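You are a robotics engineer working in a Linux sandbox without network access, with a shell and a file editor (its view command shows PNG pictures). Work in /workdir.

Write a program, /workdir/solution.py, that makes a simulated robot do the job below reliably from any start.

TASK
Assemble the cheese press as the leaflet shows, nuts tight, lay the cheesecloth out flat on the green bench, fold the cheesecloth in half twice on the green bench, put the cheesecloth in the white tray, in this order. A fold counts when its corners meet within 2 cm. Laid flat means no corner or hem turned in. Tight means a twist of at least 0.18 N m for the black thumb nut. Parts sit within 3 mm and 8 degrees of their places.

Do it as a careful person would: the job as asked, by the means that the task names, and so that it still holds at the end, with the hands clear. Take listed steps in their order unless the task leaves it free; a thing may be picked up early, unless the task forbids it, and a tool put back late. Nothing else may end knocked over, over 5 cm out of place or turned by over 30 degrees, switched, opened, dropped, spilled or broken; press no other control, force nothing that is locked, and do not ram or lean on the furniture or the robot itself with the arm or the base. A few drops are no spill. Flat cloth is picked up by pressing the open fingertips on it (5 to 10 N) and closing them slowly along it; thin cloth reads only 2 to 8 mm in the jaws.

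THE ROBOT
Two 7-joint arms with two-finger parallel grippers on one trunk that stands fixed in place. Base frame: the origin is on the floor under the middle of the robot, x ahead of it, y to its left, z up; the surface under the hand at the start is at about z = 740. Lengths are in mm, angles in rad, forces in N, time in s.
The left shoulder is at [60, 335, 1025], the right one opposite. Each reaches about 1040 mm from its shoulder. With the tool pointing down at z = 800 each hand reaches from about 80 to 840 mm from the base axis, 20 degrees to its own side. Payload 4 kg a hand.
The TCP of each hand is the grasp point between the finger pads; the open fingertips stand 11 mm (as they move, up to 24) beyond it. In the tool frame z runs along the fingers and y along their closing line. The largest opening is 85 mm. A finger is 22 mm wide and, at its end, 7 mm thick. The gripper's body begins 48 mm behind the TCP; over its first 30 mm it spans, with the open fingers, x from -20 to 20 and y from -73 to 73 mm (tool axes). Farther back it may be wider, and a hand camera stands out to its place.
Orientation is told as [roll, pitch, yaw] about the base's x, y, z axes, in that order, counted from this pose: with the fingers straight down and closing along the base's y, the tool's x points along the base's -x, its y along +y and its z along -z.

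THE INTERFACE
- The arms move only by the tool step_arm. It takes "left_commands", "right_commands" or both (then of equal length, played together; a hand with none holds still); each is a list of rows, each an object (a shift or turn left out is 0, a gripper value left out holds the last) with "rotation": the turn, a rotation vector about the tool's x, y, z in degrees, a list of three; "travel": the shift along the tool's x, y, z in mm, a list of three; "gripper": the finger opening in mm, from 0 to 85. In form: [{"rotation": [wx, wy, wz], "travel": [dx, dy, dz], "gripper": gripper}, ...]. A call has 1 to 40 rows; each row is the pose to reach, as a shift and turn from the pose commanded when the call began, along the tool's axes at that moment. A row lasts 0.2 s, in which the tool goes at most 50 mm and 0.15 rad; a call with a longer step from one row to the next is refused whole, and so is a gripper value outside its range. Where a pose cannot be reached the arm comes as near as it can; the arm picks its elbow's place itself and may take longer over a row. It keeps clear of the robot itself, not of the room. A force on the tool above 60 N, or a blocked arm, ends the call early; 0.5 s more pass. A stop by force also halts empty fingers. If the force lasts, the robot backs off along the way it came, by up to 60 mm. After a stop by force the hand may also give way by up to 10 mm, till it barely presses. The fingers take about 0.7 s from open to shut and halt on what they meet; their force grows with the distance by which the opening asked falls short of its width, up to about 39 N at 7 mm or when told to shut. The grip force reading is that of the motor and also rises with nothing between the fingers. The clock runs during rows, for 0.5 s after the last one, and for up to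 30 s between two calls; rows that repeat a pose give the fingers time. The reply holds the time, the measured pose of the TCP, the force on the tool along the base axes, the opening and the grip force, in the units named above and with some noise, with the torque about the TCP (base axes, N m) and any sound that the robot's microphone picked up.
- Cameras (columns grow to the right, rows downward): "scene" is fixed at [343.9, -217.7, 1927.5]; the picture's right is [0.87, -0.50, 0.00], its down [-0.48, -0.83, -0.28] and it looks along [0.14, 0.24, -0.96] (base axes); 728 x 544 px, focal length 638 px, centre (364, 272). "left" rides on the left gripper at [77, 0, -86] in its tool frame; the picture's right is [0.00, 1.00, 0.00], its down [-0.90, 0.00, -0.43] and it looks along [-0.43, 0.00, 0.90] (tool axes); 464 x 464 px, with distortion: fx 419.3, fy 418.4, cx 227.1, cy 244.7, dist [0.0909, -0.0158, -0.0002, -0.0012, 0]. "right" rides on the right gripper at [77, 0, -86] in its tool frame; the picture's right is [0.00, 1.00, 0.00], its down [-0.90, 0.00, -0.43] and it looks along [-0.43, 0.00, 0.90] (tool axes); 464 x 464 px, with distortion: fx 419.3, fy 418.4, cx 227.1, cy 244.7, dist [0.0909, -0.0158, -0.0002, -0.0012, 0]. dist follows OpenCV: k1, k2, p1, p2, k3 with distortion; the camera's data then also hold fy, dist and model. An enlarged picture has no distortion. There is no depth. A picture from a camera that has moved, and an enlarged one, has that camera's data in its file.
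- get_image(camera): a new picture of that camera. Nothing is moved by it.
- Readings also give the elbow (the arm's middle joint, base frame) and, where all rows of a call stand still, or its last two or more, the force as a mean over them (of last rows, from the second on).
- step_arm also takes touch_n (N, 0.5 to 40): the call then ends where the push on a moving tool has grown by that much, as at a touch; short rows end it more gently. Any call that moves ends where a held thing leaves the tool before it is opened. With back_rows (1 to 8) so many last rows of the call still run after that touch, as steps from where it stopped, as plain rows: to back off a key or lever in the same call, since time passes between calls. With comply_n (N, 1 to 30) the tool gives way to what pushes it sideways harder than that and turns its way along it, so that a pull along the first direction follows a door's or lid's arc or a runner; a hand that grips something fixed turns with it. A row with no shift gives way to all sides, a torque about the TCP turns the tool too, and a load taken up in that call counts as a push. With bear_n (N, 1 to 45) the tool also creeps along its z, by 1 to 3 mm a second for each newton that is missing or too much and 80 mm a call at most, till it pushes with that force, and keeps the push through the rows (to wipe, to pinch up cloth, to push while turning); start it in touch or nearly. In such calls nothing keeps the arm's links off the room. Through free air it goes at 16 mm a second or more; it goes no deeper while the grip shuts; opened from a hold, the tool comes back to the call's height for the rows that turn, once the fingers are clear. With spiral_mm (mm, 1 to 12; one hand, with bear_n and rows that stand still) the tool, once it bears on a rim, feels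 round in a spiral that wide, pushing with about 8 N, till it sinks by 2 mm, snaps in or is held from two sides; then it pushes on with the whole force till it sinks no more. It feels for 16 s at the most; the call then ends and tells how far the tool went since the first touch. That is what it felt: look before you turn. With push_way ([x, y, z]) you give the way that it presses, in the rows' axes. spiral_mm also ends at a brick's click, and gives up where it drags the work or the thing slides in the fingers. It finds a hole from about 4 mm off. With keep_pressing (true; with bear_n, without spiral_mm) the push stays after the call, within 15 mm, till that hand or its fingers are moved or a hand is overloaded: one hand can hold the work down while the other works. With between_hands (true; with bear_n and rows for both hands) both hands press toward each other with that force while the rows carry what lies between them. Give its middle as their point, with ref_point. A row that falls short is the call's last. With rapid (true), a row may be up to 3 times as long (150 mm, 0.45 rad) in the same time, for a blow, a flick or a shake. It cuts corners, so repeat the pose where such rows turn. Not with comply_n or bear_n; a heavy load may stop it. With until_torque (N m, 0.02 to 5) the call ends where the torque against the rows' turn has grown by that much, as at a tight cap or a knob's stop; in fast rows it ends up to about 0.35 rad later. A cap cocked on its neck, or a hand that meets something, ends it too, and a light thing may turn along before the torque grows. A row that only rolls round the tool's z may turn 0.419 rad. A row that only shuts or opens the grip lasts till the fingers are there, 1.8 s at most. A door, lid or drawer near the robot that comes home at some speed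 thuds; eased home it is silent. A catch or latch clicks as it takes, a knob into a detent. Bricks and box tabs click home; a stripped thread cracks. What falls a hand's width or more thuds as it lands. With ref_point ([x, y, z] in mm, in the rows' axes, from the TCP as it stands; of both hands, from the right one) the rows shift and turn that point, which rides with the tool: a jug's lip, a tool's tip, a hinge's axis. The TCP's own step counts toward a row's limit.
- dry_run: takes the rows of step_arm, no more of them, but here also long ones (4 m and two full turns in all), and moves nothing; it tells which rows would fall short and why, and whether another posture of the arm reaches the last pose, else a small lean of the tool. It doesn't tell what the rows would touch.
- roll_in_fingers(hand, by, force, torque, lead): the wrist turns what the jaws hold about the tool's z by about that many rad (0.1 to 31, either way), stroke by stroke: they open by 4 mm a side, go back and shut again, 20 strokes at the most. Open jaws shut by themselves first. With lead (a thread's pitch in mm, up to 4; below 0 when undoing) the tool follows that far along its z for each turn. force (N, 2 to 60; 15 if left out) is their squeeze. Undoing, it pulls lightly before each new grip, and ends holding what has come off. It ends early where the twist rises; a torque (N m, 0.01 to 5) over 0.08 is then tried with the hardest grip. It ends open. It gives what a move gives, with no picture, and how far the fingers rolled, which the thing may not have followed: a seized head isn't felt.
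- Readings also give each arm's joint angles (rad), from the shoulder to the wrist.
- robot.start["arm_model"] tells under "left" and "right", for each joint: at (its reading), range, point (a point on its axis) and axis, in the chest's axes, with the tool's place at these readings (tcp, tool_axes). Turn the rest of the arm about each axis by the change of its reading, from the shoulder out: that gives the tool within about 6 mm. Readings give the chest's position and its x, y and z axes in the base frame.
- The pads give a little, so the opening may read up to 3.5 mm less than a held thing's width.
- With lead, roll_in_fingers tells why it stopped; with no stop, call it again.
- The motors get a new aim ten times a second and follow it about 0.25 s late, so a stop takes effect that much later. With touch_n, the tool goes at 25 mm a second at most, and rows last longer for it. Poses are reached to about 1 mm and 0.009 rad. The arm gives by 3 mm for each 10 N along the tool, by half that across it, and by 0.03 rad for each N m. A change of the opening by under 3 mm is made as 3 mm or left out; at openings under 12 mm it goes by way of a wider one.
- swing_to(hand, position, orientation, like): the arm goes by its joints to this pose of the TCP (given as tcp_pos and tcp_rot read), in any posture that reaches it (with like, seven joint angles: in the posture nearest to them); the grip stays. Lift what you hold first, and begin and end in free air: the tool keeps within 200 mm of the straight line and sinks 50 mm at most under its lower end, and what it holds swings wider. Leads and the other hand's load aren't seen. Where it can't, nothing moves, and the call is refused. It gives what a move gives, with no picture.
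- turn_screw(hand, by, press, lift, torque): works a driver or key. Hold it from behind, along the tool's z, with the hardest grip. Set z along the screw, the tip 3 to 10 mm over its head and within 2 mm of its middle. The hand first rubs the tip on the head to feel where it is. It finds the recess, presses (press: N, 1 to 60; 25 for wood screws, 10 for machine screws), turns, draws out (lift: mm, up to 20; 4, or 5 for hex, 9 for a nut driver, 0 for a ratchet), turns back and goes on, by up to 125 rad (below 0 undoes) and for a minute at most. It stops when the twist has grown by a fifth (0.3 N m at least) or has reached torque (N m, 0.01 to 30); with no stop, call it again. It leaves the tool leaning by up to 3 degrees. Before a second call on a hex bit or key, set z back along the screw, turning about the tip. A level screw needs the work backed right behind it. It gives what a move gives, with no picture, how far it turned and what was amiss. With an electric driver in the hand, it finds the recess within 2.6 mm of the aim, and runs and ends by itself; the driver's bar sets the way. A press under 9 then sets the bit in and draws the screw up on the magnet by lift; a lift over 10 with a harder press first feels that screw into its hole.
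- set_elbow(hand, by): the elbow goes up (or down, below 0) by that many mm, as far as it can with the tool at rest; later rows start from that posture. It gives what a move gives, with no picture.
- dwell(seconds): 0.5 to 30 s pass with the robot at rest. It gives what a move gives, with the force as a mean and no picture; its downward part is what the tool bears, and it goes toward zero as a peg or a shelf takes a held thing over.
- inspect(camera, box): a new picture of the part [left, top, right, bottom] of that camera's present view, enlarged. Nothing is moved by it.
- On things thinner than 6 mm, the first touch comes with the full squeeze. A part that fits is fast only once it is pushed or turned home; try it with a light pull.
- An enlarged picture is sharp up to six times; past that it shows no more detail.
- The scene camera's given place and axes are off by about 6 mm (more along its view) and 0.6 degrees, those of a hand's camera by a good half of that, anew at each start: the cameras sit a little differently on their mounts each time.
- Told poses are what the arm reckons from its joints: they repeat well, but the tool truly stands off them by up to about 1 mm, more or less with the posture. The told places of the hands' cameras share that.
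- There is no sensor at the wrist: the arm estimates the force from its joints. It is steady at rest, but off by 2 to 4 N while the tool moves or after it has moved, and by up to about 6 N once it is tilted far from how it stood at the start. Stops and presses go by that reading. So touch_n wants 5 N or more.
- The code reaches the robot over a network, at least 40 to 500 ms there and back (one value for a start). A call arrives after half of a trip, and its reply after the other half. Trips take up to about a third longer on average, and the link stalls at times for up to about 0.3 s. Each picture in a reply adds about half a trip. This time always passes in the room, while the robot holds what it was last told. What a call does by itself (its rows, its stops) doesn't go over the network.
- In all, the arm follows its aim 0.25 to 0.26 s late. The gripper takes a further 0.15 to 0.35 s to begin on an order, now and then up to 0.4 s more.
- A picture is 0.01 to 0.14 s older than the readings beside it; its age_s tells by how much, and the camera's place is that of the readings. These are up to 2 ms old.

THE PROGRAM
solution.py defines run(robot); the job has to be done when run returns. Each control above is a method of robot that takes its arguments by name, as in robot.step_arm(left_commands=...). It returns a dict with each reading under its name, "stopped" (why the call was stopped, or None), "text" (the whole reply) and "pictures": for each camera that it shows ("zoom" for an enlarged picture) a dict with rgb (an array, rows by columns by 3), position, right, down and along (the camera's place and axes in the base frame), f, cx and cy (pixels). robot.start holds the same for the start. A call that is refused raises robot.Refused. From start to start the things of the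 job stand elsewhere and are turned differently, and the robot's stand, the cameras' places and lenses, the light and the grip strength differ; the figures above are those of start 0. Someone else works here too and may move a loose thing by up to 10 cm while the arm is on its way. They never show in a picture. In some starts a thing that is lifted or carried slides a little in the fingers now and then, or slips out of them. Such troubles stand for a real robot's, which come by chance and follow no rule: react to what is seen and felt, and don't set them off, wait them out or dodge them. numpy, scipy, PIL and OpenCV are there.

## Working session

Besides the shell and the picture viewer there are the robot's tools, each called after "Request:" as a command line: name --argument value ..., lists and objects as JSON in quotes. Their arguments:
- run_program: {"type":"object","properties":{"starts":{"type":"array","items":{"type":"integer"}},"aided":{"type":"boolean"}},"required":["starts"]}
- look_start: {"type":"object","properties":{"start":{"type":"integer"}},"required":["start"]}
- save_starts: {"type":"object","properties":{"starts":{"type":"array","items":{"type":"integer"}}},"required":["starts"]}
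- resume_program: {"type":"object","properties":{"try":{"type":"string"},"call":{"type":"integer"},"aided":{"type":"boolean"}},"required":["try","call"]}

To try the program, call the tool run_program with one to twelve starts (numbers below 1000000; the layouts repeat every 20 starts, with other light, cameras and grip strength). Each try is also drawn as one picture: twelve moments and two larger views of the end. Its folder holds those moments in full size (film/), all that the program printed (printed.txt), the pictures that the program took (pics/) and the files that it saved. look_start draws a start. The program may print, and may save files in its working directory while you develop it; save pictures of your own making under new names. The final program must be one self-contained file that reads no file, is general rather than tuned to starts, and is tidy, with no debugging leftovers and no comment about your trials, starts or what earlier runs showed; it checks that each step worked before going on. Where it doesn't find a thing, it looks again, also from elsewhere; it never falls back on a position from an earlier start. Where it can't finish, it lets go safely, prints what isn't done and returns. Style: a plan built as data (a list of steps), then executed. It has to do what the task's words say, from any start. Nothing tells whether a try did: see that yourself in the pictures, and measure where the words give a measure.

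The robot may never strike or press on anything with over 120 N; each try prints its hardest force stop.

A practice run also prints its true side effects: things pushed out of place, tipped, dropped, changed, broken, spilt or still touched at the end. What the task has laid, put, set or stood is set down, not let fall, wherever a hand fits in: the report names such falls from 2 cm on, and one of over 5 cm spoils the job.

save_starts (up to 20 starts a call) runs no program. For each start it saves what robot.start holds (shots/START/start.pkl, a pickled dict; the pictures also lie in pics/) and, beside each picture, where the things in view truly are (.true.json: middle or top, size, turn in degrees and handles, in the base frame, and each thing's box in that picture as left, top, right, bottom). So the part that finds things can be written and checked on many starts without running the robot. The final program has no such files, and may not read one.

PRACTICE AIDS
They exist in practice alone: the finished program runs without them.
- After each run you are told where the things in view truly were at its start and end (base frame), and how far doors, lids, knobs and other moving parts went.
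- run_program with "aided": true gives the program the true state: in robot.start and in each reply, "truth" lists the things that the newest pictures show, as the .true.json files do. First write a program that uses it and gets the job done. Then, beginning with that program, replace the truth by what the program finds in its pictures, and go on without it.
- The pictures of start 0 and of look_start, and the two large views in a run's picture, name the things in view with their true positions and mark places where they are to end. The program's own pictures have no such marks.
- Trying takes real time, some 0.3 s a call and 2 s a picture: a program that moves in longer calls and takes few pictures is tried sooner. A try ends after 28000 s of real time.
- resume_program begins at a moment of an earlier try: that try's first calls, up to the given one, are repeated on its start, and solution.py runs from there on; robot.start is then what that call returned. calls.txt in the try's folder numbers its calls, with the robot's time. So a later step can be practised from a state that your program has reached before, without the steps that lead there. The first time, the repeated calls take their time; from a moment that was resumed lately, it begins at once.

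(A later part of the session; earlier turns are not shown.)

View /workdir/v/a.png

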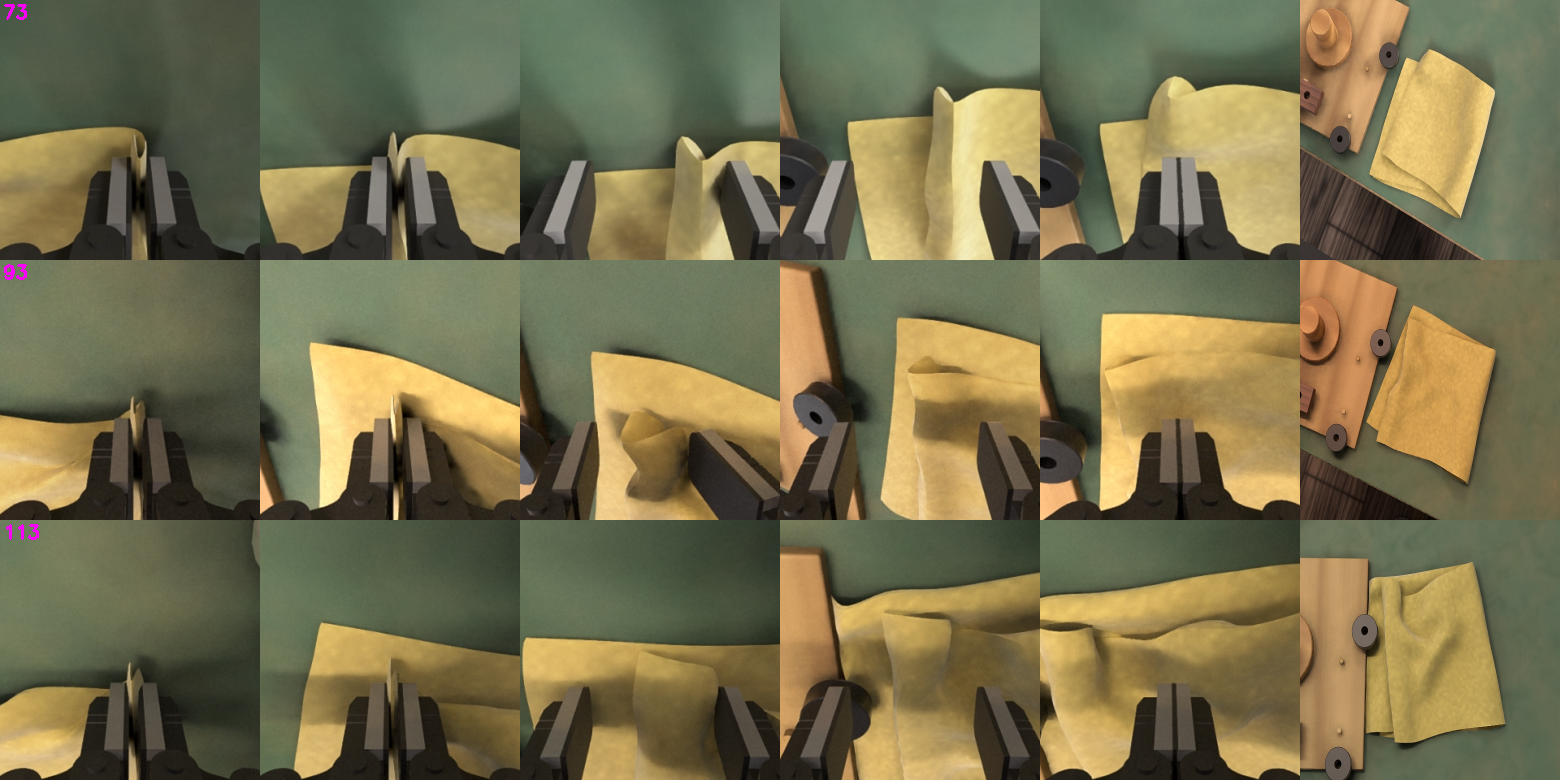

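```bash
cd /workdir; ls dev; wc -l dev/[1-9][0-9]_*.py; cat dev/10_core.py
```

```text
10_core.py
20_vision.py
25_models.py
30_parts.py
35_job.py
40_press.py
50_cloth.py
60_fold.py
80_exec.py
aid.py
base0.py
build.sh
cdev.py
cl.py
cl2.py
cl3.py
counter
cs.sh
cs2.sh
cs3.sh
dims.py
grid.py
main_c1.py
main_c10.py
main_c11.py
main_c12.py
main_c13.py
main_c14.py
main_c15.py
main_c16.py
main_c17.py
main_c18.py
main_c19.py
main_c2.py
main_c20.py
main_c21.py
main_c22.py
main_c23.py
main_c24.py
main_c3.py
main_c4.py
main_c5.py
main_c6.py
main_c7.py
main_c8.py
main_c9.py
main_d1.py
main_data.py
main_k1.py
main_p1.py
main_p2.py
main_p3.py
main_p4.py
main_p5.py
main_p6.py
main_r1.py
main_r2.py
main_r3.py
main_r4.py
mock.py
nip.py
nip_old.py
old2_50_cloth.txt
old_50_cloth.py
show.py
sum.sh
tools.py
trace.py
  307 dev/10_core.py
   91 dev/20_vision.py
  269 dev/25_models.py
   26 dev/30_parts.py
   78 dev/35_job.py
  403 dev/40_press.py
  226 dev/50_cloth.py
  153 dev/60_fold.py
   45 dev/80_exec.py
 1598 total
"""Assemble the cheese press, then spread, fold and put away the cheesecloth.

Lengths are in mm and angles in rad, in the robot's base frame unless a name says otherwise.
"""
import math
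from dataclasses import dataclass, field

import cv2
import numpy as np
from scipy import ndimage
from scipy.optimize import least_squares
from scipy.spatial.transform import Rotation

PI = math.pi
HANDS = ("left", "right")
SIDE = {"left": 1.0, "right": -1.0}
UP = np.array([0.0, 0.0, 1.0])
FINGERS_DOWN = np.diag([-1.0, 1.0, -1.0])
BENCH = 740.0
TRAVEL_Z = 975.0


class Trouble(Exception):
    """A step did not work out; it may be tried again."""


# ---------------------------------------------------------------- geometry

def vec(*values):
    return np.array(values, float)


def norm(v):
    return float(np.linalg.norm(v))


def unit(v):
    return np.asarray(v, float) / max(norm(v), 1e-9)


def at_height(point, z):
    return vec(point[0], point[1], z)


def heading(v):
    return math.atan2(v[1], v[0])


def along(angle):
    return vec(math.cos(angle), math.sin(angle), 0.0)


def wrap(angle, period=2 * PI):
    return (angle + period / 2) % period - period / 2


def turned(rotvec):
    return Rotation.from_rotvec(rotvec).as_matrix()


def about_z(angle):
    return turned(UP * angle)


def rotvec_of(matrix):
    return Rotation.from_matrix(matrix).as_rotvec()


def swing(a, b):
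    """The smallest rotation, as a vector, that takes direction a to direction b."""
    axis = np.cross(a, b)
    return unit(axis) * math.atan2(norm(axis), float(np.dot(a, b)))


@dataclass
class Frame:
    """A rigid placement: origin p, and the axes as the columns of R."""
    p: np.ndarray
    R: np.ndarray = field(default_factory=lambda: np.eye(3))

    def __matmul__(self, other):
        return Frame(self.p + self.R @ other.p, self.R @ other.R)

    def inverse(self):
        return Frame(-self.R.T @ self.p, self.R.T)

    def place(self, points):
        return np.asarray(points, float) @ self.R.T + self.p

    def local(self, points):
        return (np.asarray(points, float) - self.p) @ self.R

    def nudged(self, step):
        return Frame(self.p + step[:3], turned(step[3:6]) @ self.R)

    @property
    def yaw(self):
        return heading(self.R[:, 0])

    @property
    def tilt(self):
        return math.acos(min(1.0, abs(self.R[2, 2])))


@dataclass
class Pose:
    """A tool pose. Its yaw is not wrapped: 0 and 2 pi are the two ends of the wrist's travel."""
    p: np.ndarray
    yaw: float = PI
    lean: np.ndarray = field(default_factory=lambda: np.zeros(3))

    @staticmethod
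    def of(frame, near_yaw):
        lean = swing(-UP, frame.R[:, 2])
        yaw = heading((turned(-lean) @ frame.R @ FINGERS_DOWN)[:, 0])
        return Pose(frame.p.copy(), near_yaw + wrap(yaw - near_yaw), lean)

    @property
    def frame(self):
        return Frame(self.p, turned(self.lean) @ about_z(self.yaw) @ FINGERS_DOWN)

    def shifted(self, shift):
        return Pose(self.p + shift, self.yaw, self.lean)

    def at(self, z):
        return Pose(at_height(self.p, z), self.yaw, self.lean)

    def toward(self, other, share):
        return Pose(self.p + (other.p - self.p) * share, self.yaw + (other.yaw - self.yaw) * share,
                    self.lean + (other.lean - self.lean) * share)


def shoulder(hand):
    return vec(60.0, 335.0 * SIDE[hand], 1025.0)


def easy_yaw(hand, point):
    """The yaw at which the wrist is in the middle of its travel over this point."""
    return PI + heading(point - shoulder(hand))


def nearest_yaw(yaw, wanted, period=2 * PI):
    return wanted + wrap(yaw - wanted, period)


def stretch(hand, pose):
    """How far the wrist is from the shoulder in this pose."""
    return norm(pose.p - 310 * pose.frame.R[:, 2] - shoulder(hand))


def within_reach(hand, pose):
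    """The pose, leaning toward the shoulder or away from it as far as the arm needs."""
    inward = np.cross(UP, unit(at_height(shoulder(hand) - pose.p, 0)))
    way = inward if stretch(hand, pose) > 500 else -inward
    for angle in np.arange(0, 1.2, 0.02):
        leaning = Pose(pose.p, pose.yaw, pose.lean + way * angle)
        if 248 < stretch(hand, leaning) < 724:
            break
    return leaning


# ---------------------------------------------------------------- the arms

class Arms:
    """Moves the two arms in base-frame poses and keeps their latest readings."""

    def __init__(self, robot):
        self.robot = robot
        self.reading = robot.start
        self.aim = {}
        for hand in HANDS:
            self.resync(hand)

    def call(self, name, **arguments):
        try:
            reply = getattr(self.robot, name)(**arguments)
        except self.robot.Refused as refusal:
            raise Trouble(f"{name} was refused: {refusal}") from refusal
        if "left_tcp_pos" in reply:
            self.reading = reply
        return reply

    def tool(self, hand):
        turn = Rotation.from_euler("xyz", self.reading[hand + "_tcp_rot"]).as_matrix()
        return Frame(vec(*self.reading[hand + "_tcp_pos"]), turn @ FINGERS_DOWN)

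    def joints(self, hand):
        return vec(*self.reading[hand + "_joint angles"])

    def gap(self, hand):
        return float(self.reading[hand + "_finger_gap"])

    def force(self, hand):
        return vec(*self.reading.get(hand + "_mean force", self.reading[hand + "_ft_force"]))

    def resync(self, hand):
        """Takes the measured pose as the aim. The last joint tells how far the wrist is wound."""
        tool = self.tool(hand)
        self.aim[hand] = Pose.of(tool, easy_yaw(hand, tool.p) - SIDE[hand] * self.joints(hand)[6])

    def rows(self, hand, poses, grips=None):
        start = self.aim[hand].frame.inverse()
        rows = []
        for i, pose in enumerate(poses):
            step = start @ pose.frame
            rows.append({"travel": step.p.tolist(), "rotation": np.degrees(rotvec_of(step.R)).tolist()})
            if grips is not None and grips[i] is not None:
                rows[-1]["gripper"] = float(grips[i])
        return rows

    def play(self, paths, grips=None, **options):
        """Runs one pose a row for each hand in paths. Returns why it was stopped, or None."""
        for first in range(0, len(next(iter(paths.values()))), 40):
            part = slice(first, first + 40)
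            commands = {hand + "_commands": self.rows(hand, path[part], grips and grips[part])
                        for hand, path in paths.items()}
            reply = self.call("step_arm", **commands, **options)
            stopped = reply["stopped"] or ("out of reach" if "out of reach" in reply["text"] else None)
            for hand, path in paths.items():
                self.aim[hand] = path[part][-1]
                if stopped or "bear_n" in options:
                    self.resync(hand)
            if stopped:
                return stopped
        return None

    def trace(self, routes, speed):
        """Cuts routes (equally many way poses for each hand) into rows."""
        paths = {hand: [] for hand in routes}
        here = {hand: self.aim[hand] for hand in routes}
        for goals in zip(*routes.values()):
            count = 1
            for hand, goal in zip(routes, goals):
                turn = abs(goal.yaw - here[hand].yaw) + norm(goal.lean - here[hand].lean)
                count = max(count, math.ceil(norm(goal.p - here[hand].p) / (0.2 * speed)), math.ceil(turn / 0.14))
            for hand, goal in zip(routes, goals):
                paths[hand] += [here[hand].toward(goal, (i + 1) / count) for i in range(count)]
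                here[hand] = goal
        return paths

    def move_both(self, routes, speed=230.0, grip=None, rest=0, **options):
        paths = self.trace(routes, speed)
        paths = {hand: path + path[-1:] * rest for hand, path in paths.items()}
        count = len(next(iter(paths.values())))
        return self.play(paths, None if grip is None else [grip] * count, **options)

    def move(self, hand, *route, **options):
        return self.move_both({hand: route}, **options)

    def grip(self, hand, opening):
        return self.play({hand: [self.aim[hand]] * 2}, [opening] * 2)

    def settle(self, hand, pose):
        """Goes to the pose and takes out what the readings show of the remaining error."""
        self.move(hand, pose, speed=100)
        for _ in range(3):
            tool, aim = Pose.of(self.tool(hand), pose.yaw), self.aim[hand]
            if norm((tool.p - pose.p)[:2]) < 0.3 and abs(tool.yaw - pose.yaw) < 0.003:
                return
            self.move(hand, Pose(aim.p + pose.p - tool.p, aim.yaw + pose.yaw - tool.yaw, aim.lean))

    def lower(self, hand, z, touch=7.0, speed=25.0):
        """Feels its way straight down to z. Returns how far above z it ended."""
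        self.move(hand, self.aim[hand].at(z), speed=speed, touch_n=touch)
        return self.tool(hand).p[2] - z

    def press_down(self, paths, force, grips=None, **options):
        """Runs the paths while the hands push down with this force."""
        frame = self.aim[next(iter(paths))].frame
        return self.play(paths, grips, bear_n=force, push_way=(frame.R.T @ -UP).tolist(), **options)

    def crossing(self, hand, pose, height):
        """A route to the pose that goes up to this height, across and down."""
        here = self.aim[hand]
        top = [here.at(max(here.p[2], height)), pose.at(max(pose.p[2], height))]
        return [within_reach(hand, way) for way in top] + [pose]

    def travel(self, hand, pose, height=TRAVEL_Z, **options):
        stopped = self.move(hand, *self.crossing(hand, pose, height), **options)
        if stopped and norm(self.tool(hand).p - pose.p) > 8:
            raise Trouble(f"the {hand} hand did not get through: {stopped}")

    def swing(self, hand, pose):
        """Goes to the pose by the joints, through free air, and ends with the elbow a little outward."""
        bearing = SIDE[hand] * heading(pose.p - shoulder(hand))
        twist = SIDE[hand] * (pose.yaw - easy_yaw(hand, pose.p))
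        turn = Rotation.from_matrix(pose.frame.R @ FINGERS_DOWN).as_euler("xyz")
        self.call("swing_to", hand=hand, position=pose.p.tolist(), orientation=turn.tolist(),
                  like=[-bearing - 0.5, 0.6, -0.7, 1.4, 0.35, 1.3, -twist - 0.3])
        self.resync(hand)

    def rise(self, height, hands=HANDS):
        low = [hand for hand in hands if self.aim[hand].p[2] < height - 5]
        if low:
            self.move_both({hand: [within_reach(hand, self.aim[hand].at(height))] for hand in low})

    def park(self, hands=HANDS):
        """Takes the arms out of the scene camera's way."""
        spots = {hand: Pose(vec(400, 620 * SIDE[hand], 1020), PI + 0.7 * SIDE[hand]) for hand in hands}
        away = [hand for hand in hands if norm(self.aim[hand].p - spots[hand].p) > 8]
        self.rise(TRAVEL_Z, away)
        for hand in sorted(away, key=lambda hand: self.aim[hand].p[0]):
            try:
                self.swing(hand, spots[hand])
            except Trouble:
                self.move(hand, within_reach(hand, self.aim[hand].shifted(vec(0, 200 * SIDE[hand], 0))))
                self.swing(hand, spots[hand])
```

```bash
cd /workdir; cat dev/50_cloth.py dev/60_fold.py dev/80_exec.py
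```

```text
# ---------------------------------------------------------------- the cloth: seeing it

CLOTH = 310.0
CLOTH_TOP = BENCH + 3
CORNERS = ((1, -1), (1, 1), (-1, 1), (-1, -1))


@dataclass
class Sheet:
    """The cloth from above: its outline, and the rectangle that fits it, with x about away from the robot."""
    outline: np.ndarray
    frame: Frame
    size: np.ndarray

    @staticmethod
    def of(outline):
        yaw = wrap(math.radians(cv2.minAreaRect(outline[:, :2].astype(np.float32))[2]), PI / 2)
        frame = Frame(outline.mean(axis=0), about_z(yaw))
        for _ in range(3):
            local, turns, ends = frame.local(outline), [], []
            for axis in (0, 1):
                across = local[:, 1 - axis]
                middle = np.abs(across) < 0.8 * np.percentile(np.abs(across), 90)
                for side in (-1, 1):
                    edge = middle & (local[:, axis] * side > 0)
                    slope, end = np.polyfit(across[edge], local[edge, axis], 1)
                    turns.append((slope if axis else -slope, edge.sum()))
                    ends.append(end)
            ends = np.reshape(ends, (2, 2))
            turn = np.average([turn for turn, _ in turns], weights=[count ** 2.0 for _, count in turns])
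            frame = frame @ Frame(vec(*ends.mean(axis=1), 0), about_z(turn))
        return Sheet(outline, frame, ends[:, 1] - ends[:, 0])

    @property
    def corners(self):
        """Far right, far left, near left and near right."""
        local = self.frame.local(self.outline)[:, :2]
        return self.outline[[np.argmax(local @ signs) for signs in CORNERS]]

    @property
    def area(self):
        return cv2.contourArea(self.outline[:, :2].astype(np.float32))

    def span(self, axis, place):
        """The two ends of the cloth along one of its axes, on the line that is this far from its middle."""
        local = self.frame.local(self.outline)
        halves = [local[local[:, axis] * side > 0] for side in (-1, 1)]
        misses = [np.abs(half[:, 1 - axis] - place) for half in halves]
        return [self.frame.place(half[miss < miss.min() + 15].mean(axis=0)) for half, miss in zip(halves, misses)]

    def corner_way(self, corner):
        """The direction that halves the cloth's angle at this corner, pointing in."""
        offsets = self.outline - corner
        distance = np.linalg.norm(offsets, axis=1)
        ways = (offsets / np.maximum(distance, 1)[:, None])[(distance > 15) & (distance < 42)]
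        sides = np.cross(ways.mean(axis=0), ways)[:, 2] > 0
        return heading(unit(ways[sides].mean(axis=0)) + unit(ways[~sides].mean(axis=0)))


def cloth_mask(view):
    tints = view.bench_tints(1.2)
    return cleaned((tints[..., 1] < -0.15) & (-tints[..., 1] > 0.62 * tints[..., 0]), 5)


def cloth_outline(view):
    for contour in contours_of(cloth_mask(view))[:1]:
        outline = view.on_level(contour, CLOTH_TOP)
        if cv2.contourArea(outline[:, :2].astype(np.float32)) > 0.1 * CLOTH ** 2:
            return outline
    raise Trouble("the cloth was not found")


def see_cloth(job):
    rough = cloth_outline(job.survey())
    low, high = rough.min(axis=0), rough.max(axis=0)
    return Sheet.of(cloth_outline(job.zoom((low + high) / 2, *((high - low)[:2] / 2 + 30))))


def find_lane(job, back, ahead, half_width, wanted):
    """The frame near the wanted point that has most bare bench round this rectangle."""
    room = job.room(cv2.dilate(cloth_mask(job.overview), np.ones((7, 7), np.uint8)))
    spots = [(x, y) for x in np.arange(-back, ahead + 1, (back + ahead) / 24) for y in (-half_width, half_width)]
    spots += [(x, y) for x in (-back, 0, ahead) for y in np.linspace(-half_width, half_width, 25)]
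    distance = np.linalg.norm(GROUND - at_height(wanted, BENCH), axis=-1)
    choices = []
    for yaw in np.radians(np.arange(-20, 21, 4)):
        shifts = (about_z(yaw)[:2, :2] @ np.transpose(spots)).T / GRID
        spare = np.min([ndimage.shift(room, -shift, order=0, cval=-50) for shift in shifts], axis=0)
        rating = np.minimum(spare, 16) - 0.0008 * distance ** 2 - 12 * abs(yaw)
        choices.append((rating.max(), GROUND.reshape(-1, 3)[rating.argmax()], yaw))
    _, place, yaw = max(choices, key=lambda choice: choice[0])
    return Frame(place, about_z(yaw))


# ---------------------------------------------------------------- the cloth: holding it

TIP = fingertip(0)


def tips_at(hand, point, yaw, lean=np.zeros(3)):
    """The pose in which the shut fingertips are at the point, leaning more if the arm needs that."""
    lean = within_reach(hand, Pose(point + turned(lean) @ UP * TIP, yaw, lean)).lean
    return Pose(point + turned(lean) @ UP * TIP, yaw, lean)


@dataclass
class Nip:
    """A hand's place at a ridge of cloth: where its shut fingertips are, and which way is out across the ridge.

    camera is 1 or -1 for the way along the ridge that the hand's camera is on; splay leans the wrist that way.
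    """
    point: np.ndarray
    out: float
    camera: float
    splay: float = 0.0

    def pose(self, hand, roll=0.0):
        """With a roll, the wrist leans inward across the ridge."""
        ridge = along(self.out + self.camera * PI / 2)
        yaw = nearest_yaw(heading(ridge) + PI, easy_yaw(hand, self.point))
        lean = turned(np.cross(along(self.out), UP) * roll) @ turned(np.cross(UP, ridge) * self.splay)
        level = Pose.of(Frame(self.point, lean @ about_z(yaw) @ FINGERS_DOWN), yaw)
        return tips_at(hand, self.point, level.yaw, level.lean)

    def opened(self, hand, gap):
        """The pose in which the lowest edges of the open fingers are at the nip's height."""
        pose = self.pose(hand)
        return pose.shifted(UP * 11 * math.sin(norm(pose.lean)) + pose.frame.R[:, 2] * (TIP - fingertip(gap)))

    def moved(self, outward=0.0, up=0.0):
        return Nip(self.point + along(self.out) * outward + UP * up, self.out, self.camera, self.splay)

    def toward(self, other, share):
        return Nip(self.point + (other.point - self.point) * share, self.out + wrap(other.out - self.out) * share,
                   self.camera, self.splay + (other.splay - self.splay) * share)


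def posed(nips, outward=0.0, up=0.0, roll=0.0):
    return {hand: nip.moved(outward, up).pose(hand, roll) for hand, nip in nips.items()}


def carry(job, *stages, **options):
    """Moves the hands together through stages, each of which has a pose for every one of them."""
    job.arms.move_both({hand: [stage[hand] for stage in stages] for hand in stages[0]}, **options)


def come_over(job, poses, opening):
    """Brings the hands through free air to a little above these poses."""
    arms = job.arms
    middle = np.mean([pose.p for pose in poses.values()], axis=0)
    for hand in sorted(poses, key=lambda hand: -poses[hand].p[0]):
        if norm((arms.aim[hand].p - poses[hand].p)[:2]) > 200:
            arms.rise(TRAVEL_Z, [hand])
            aside = poses[hand].shifted(unit(at_height(poses[hand].p - middle, 0)) * 30)
            arms.swing(hand, within_reach(hand, aside.at(TRAVEL_Z)))
    carry(job, {hand: pose.shifted(UP * 60) for hand, pose in poses.items()}, grip=opening)


def pinch(job, nips, opening, force, sweep=False, thickness=0.0, step=6):
    """Presses the open fingers on the cloth and shuts them slowly.

    With sweep the inner finger stays put. The hand rolls so that it stands higher than the outer one by thickness.
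    """
    def pose(hand, gap, reach):
        shut = nips[hand].moved((gap - opening) / 2 * sweep, thickness / 2).pose(hand, -thickness / (max(gap, 14) + 7))
        return shut.shifted(UP * 11 * math.sin(norm(shut.lean)) + shut.frame.R[:, 2] * (TIP - reach))

    arms, reach = job.arms, fingertip(opening)
    touch = {hand: pose(hand, opening, reach) for hand in nips}
    come_over(job, touch, opening)
    carry(job, *({hand: touch[hand].shifted(UP * rise) for hand in nips} for rise in (40, 8, 4, 1)), grip=opening)
    arms.play({hand: [arms.aim[hand]] * 4 for hand in nips}, bear_n=force)
    gaps = [*np.linspace(opening, 14, math.ceil((opening - 14) / step) + 1)[1:], 0, 0, 0, 0]
    for _ in range(4):
        paths = {hand: [pose(hand, gap, 0.3 * reach + 0.7 * fingertip(gap + step)).shifted(arms.aim[hand].p - touch[hand].p)
                        for gap in gaps] for hand in nips}
        if not arms.play(paths, gaps, bear_n=force):
            break
        left = max(arms.gap(hand) for hand in nips)
        touch = {hand: pose(hand, left, 0.3 * reach + 0.7 * fingertip(left)) for hand in nips}
        gaps = [gap for gap in gaps if gap < left - 3 or gap == 0]
    check_holding(job, nips)


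def check_holding(job, hands=HANDS):
    for hand in hands:
        if not 0.7 < job.arms.gap(hand) < 16:
            raise Trouble(f"the {hand} hand does not hold the cloth")


def scoop(job, nips, opening=44.0, force=8.0, outside=4.0, thickness=0.0):
    """One finger pins the cloth near its edge and the other pushes the edge up against it. Returns the holds."""
    pinch(job, {hand: nip.moved(outside - opening / 2) for hand, nip in nips.items()}, opening, force, True, thickness)
    return {hand: nip.moved(outside - opening) for hand, nip in nips.items()}


def open_along(job, ways, opening):
    """Opens the fingers while each hand moves its way by half the opening."""
    arms = job.arms
    gaps = [*np.linspace(14, opening, math.ceil((opening - 14) / 8) + 1), opening]
    arms.play({hand: [arms.aim[hand].shifted(way * gap / 2) for gap in gaps] for hand, way in ways.items()}, gaps)


def lift_off(job, hands=HANDS, by=34.0):
    arms = job.arms
    carry(job, {hand: within_reach(hand, arms.aim[hand].shifted(UP * by)) for hand in hands}, speed=100)


def bear_down(job, hands, force):
    job.arms.play({hand: [job.arms.aim[hand]] * 4 for hand in hands}, bear_n=force)


def wipe_outward(job, nips, first, last, force=6.0):
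    """The fingers press at the nips, open by first. The inner one stays there while the outer one wipes outward."""
    def pose(hand, gap):
        return nips[hand].moved((gap - first) / 2).opened(hand, gap)

    arms = job.arms
    bear_down(job, nips, force)
    start = max(first + 6, 13)
    gaps = [*np.linspace(start, last, math.ceil((last - start) / 6) + 1), last, last]
    arms.play({hand: [pose(hand, gap).shifted(arms.aim[hand].p - pose(hand, first).p) for gap in gaps] for hand in nips},
              gaps, bear_n=force)
    lift_off(job, nips)


# ---------------------------------------------------------------- the cloth: laying it flat

FLAT_SPOT = vec(480, 0, 0)
STRIP_SPOT = vec(420, 0, 0)
TRAY_AREA = vec(560, -320, BENCH), 240


def see_tray(job):
    for tray in find_from_afar(job.overview, TRAY, *TRAY_AREA)[:1]:
        return tray
    raise Trouble("the tray was not found")


def find_tray(job):
    """Looks at the tray from afar and from near by, which calibrates the scene camera for that side of the bench."""
    job.survey()
    seen = see_tray(job)
    rim = sorted((vec(a, b, 30) for a in (-120, 120) for b in (-120, 120)), key=lambda corner: -seen.place(corner)[1])[:2]
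    spot = seen.place(np.mean(rim, axis=0))
    yaw = easy_yaw("left", spot)
    view = look_from(job, over(spot + along(yaw) * 45, 1000, yaw))
    frame, rating = find_nearby(view, TRAY, seen, 25)
    if rating < 0.4:
        raise Trouble("the tray cannot be made out")
    for corner in rim:
        job.add_landmark(job.scene.on_level(job.overview.pixels(seen.place(corner)), BENCH + 30), frame.place(corner))


def draw_out(job, sheet):
    """Hangs the cloth by its near corners and draws it along the bench. Returns where the hands let it go."""
    def line(x, z, slack=0.0, splay=0.0):
        return {hand: Nip(lane.place(vec(x, (CLOTH / 2 - 36 - slack) * side, z)), lane.yaw + side * PI / 2, -side, splay)
                for hand, side in SIDE.items()}

    lane = find_lane(job, 160, 175, 157, FLAT_SPOT)
    nips = {}
    for hand, corner in zip(HANDS, sheet.corners[2:]):
        out = sheet.corner_way(corner) + PI - SIDE[hand] * PI / 4
        nips[hand] = Nip(at_height(corner, BENCH) + along(out - SIDE[hand] * PI / 2) * 6, out, -SIDE[hand])
    held = scoop(job, nips, opening=40, force=7, outside=3)
    near = lane.local(np.mean([nip.point for nip in held.values()], axis=0))[0]
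    carry(job, posed(held, up=36), speed=100)
    carry(job, *map(posed, (line(near + 40, 135, 5), line(40, 320), line(200, 320, splay=-0.2))), speed=200, rest=1)
    check_holding(job)
    carry(job, *map(posed, (line(200, 296, splay=-0.2), line(-20, 46), line(-70, 13), line(-141, 11))), speed=150, rest=1)
    carry(job, posed(line(-146, 8)), speed=80)
    open_along(job, {hand: lane.R[:, 1] * side for hand, side in SIDE.items()}, 46)
    lift_off(job)
    return line(-146, 0)


def smooth_corner(job, sheet, hand, nip):
    """Wipes out the ridge that the hand has left at its corner, if the corner has not sprung out by itself."""
    local = Frame(nip.point, about_z(nip.out)).local(sheet.outline)
    reach = local[np.abs(local[:, 1] + 4 * nip.camera) < 9, 0].max(initial=0)
    if not 5 < reach < 30:
        return
    astride = {face: nip.moved(reach + face - 15) for face in (8, -9)}
    come_over(job, {hand: astride[8].opened(hand, 30)}, 30)
    carry(job, {hand: astride[8].moved(up=21).opened(hand, 30)}, speed=100, rest=2)
    carry(job, *({hand: astride[-9].moved(up=up).opened(hand, 30)} for up in (4, 1)), speed=60)
    wipe_outward(job, {hand: astride[-9]}, 30, 30 + min(46 - reach, 42))


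def pull_taut(job, sheet):
    """Presses on the far left and near right corners and slides them apart."""
    inward = -sheet.frame.R[:, 0] - sheet.frame.R[:, 1]
    spots = {"left": sheet.corners[1] + inward * 14, "right": sheet.corners[3] - inward * 8}
    apart = unit(spots["left"] - spots["right"])
    poses = {hand: tips_at(hand, at_height(spot, BENCH), easy_yaw(hand, spot)) for hand, spot in spots.items()}
    come_over(job, poses, 0)
    carry(job, *({hand: pose.shifted(UP * up) for hand, pose in poses.items()} for up in (20, 8, 3)), grip=0)
    bear_down(job, HANDS, 5)
    job.arms.play({hand: [job.arms.aim[hand].shifted(apart * side * way) for way in (*np.linspace(2.8, 14, 5), 14)]
                   for hand, side in SIDE.items()}, bear_n=5)
    lift_off(job)


def lay_flat(job):
    ends = draw_out(job, see_cloth(job))
    smooth_corner(job, see_cloth(job), "right", ends["right"])
    pull_taut(job, see_cloth(job))


# ---------------------------------------------------------------- the cloth: folding it and putting it away

def fold_once(job):
    """Hangs the cloth by its middle line, so that the halves fall together, and lays it down away from the robot."""
    def line(frame, x, z, roll=0.0, half=130):
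        return {hand: Nip(frame.place(vec(x, half * side, z)), frame.yaw, -side).pose(hand, -0.55 * roll)
                for hand, side in SIDE.items()}

    sheet = see_cloth(job)
    strip = find_lane(job, 105, 100, 172, STRIP_SPOT)
    left, right = (np.mean(sheet.span(0, y), axis=0) for y in (122, -122))
    middle = Frame(at_height((left + right) / 2, BENCH + 2), about_z((heading(left - right) - PI / 2 + sheet.frame.yaw) / 2))
    pinch(job, {hand: Nip(middle.place(vec(0, 128 * side, 0)), middle.yaw, -side) for hand, side in SIDE.items()}, 48, 8)
    hang, end = CLOTH / 2 - 16, CLOTH / 4 - 24
    carry(job, line(middle, 0, 23), line(middle, 0, hang + 49), speed=130)
    carry(job, line(strip, end - hang - 85, hang + 51), speed=130, rest=2)
    check_holding(job)
    carry(job, line(strip, end - hang - 85, hang - 2), line(strip, end - hang - 15, hang - 27),
          line(strip, end - 50, 45, 0.7), line(strip, end - 12, 12, 1), line(strip, end, 8, 1), speed=120, rest=1)
    ahead, aims = strip.R[:, 0], job.arms.aim
    open_along(job, dict.fromkeys(HANDS, ahead + UP * 0.52), 30)
    carry(job, *({hand: within_reach(hand, aims[hand].shifted(shift)) for hand in HANDS}
                 for shift in (ahead * 14, ahead * 24 + UP * 30)), speed=100)


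def fold_again(job, opening=44, outside=5, short=38):
    """Carries the right end of the strip over onto its left end and smooths it down there."""
    def end(far, near):
        inward = unit(near - far)
        return {"left": Nip(at_height(far + inward * 18, BENCH), sheet.frame.yaw - PI / 2, 1, 0.2),
                "right": Nip(at_height(near - inward * 16, BENCH), sheet.frame.yaw - PI / 2, 1, -0.28)}

    def stage(share, up):
        return posed({hand: held[hand].toward(goals[hand].moved(short), share) for hand in HANDS}, up=up)

    sheet = see_cloth(job)
    far_right, far_left, near_left, near_right = sheet.corners
    goals = end(far_left, near_left)
    held = scoop(job, end(far_right, near_right), opening, force=18, outside=outside, thickness=1.0)
    way = norm(goals["left"].point - held["left"].point) - short
    carry(job, stage(0.04, 18), stage(0.42, 0.42 * way), stage(0.58, 0.42 * way), stage(0.88, 12 + 0.12 * way), speed=110)
    check_holding(job)
    carry(job, stage(1, 12), speed=60, rest=1)
    open_along(job, dict.fromkeys(HANDS, sheet.frame.R[:, 1]), 40)
    lift_off(job)
    behind = {hand: Nip(goal.point, goal.out + PI, -goal.camera, goal.splay).moved(-52) for hand, goal in goals.items()}
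    carry(job, {hand: nip.moved(up=37).opened(hand, 0) for hand, nip in behind.items()}, grip=0, rest=3)
    carry(job, *({hand: nip.moved(up=up).opened(hand, 0) for hand, nip in behind.items()} for up in (13, 7, 4)), speed=100)
    wipe_outward(job, behind, 0, 44)


def put_in_tray(job, opening=44, force=16, thickness=2.5, height=72):
    """Takes the folded cloth by its spine and draws it over the tray's rim, so that its layers trail in order."""
    def place(x, z):
        return {"right": Nip(tray.p + along(way) * x + UP * z, way, 1).pose("right")}

    sheet = see_cloth(job)
    tray = see_tray(job)
    spine = Nip(at_height(sheet.span(1, 0)[0], BENCH), sheet.frame.yaw - PI / 2, 1)
    way = nearest_yaw(tray.yaw, (spine.out + heading(tray.p - spine.point)) / 2, PI / 2)
    held = scoop(job, {"right": spine}, opening, force, outside=5, thickness=thickness)
    carry(job, posed(held, 12, 22), posed(held, 45, height), speed=70)
    check_holding(job, held)
    carry(job, place(-150, height), place(-70, height), place(0, height - 12), place(35, 30), place(45, 14), speed=80, rest=1)
    check_holding(job, held)
    open_along(job, {"right": along(way)}, 36)
    lift_off(job, held, 70)


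# ---------------------------------------------------------------- carrying out a plan

@dataclass
class Step:
    """One step of the plan. Its action checks its own result and raises Trouble if that is not right."""
    name: str
    action: object
    arguments: tuple = ()
    tries: int = 4


def recover(job):
    """Sets down what is carried and takes the hands up, open, from wherever they were stopped."""
    arms = job.arms
    for hand in HANDS:
        arms.resync(hand)
    if job.carried is not None:
        part = job.carried[0]
        arms.grip("left", 0)
        if arms.gap("left") > part.width - 3.5:
            set_down(job)
        job.carried = None
    if "right_still pressing with" in arms.reading:
        release_base(job)
    for hand in HANDS:
        if arms.tool(hand).p[2] < 930:
            arms.grip(hand, min(85.0, max(arms.gap(hand) + 14, 30)))
            arms.move(hand, within_reach(hand, arms.aim[hand].at(950)), speed=120)


def attempt(job, step):
    """Tries a step till it works or its tries are used up. Returns whether it worked."""
    for _ in range(step.tries):
        try:
            step.action(job, *step.arguments)
            return True
        except Trouble as trouble:
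            print(f"{step.name}: {trouble}")
        try:
            recover(job)
        except Trouble as trouble:
            print(f"clearing up: {trouble}")
    return False
```

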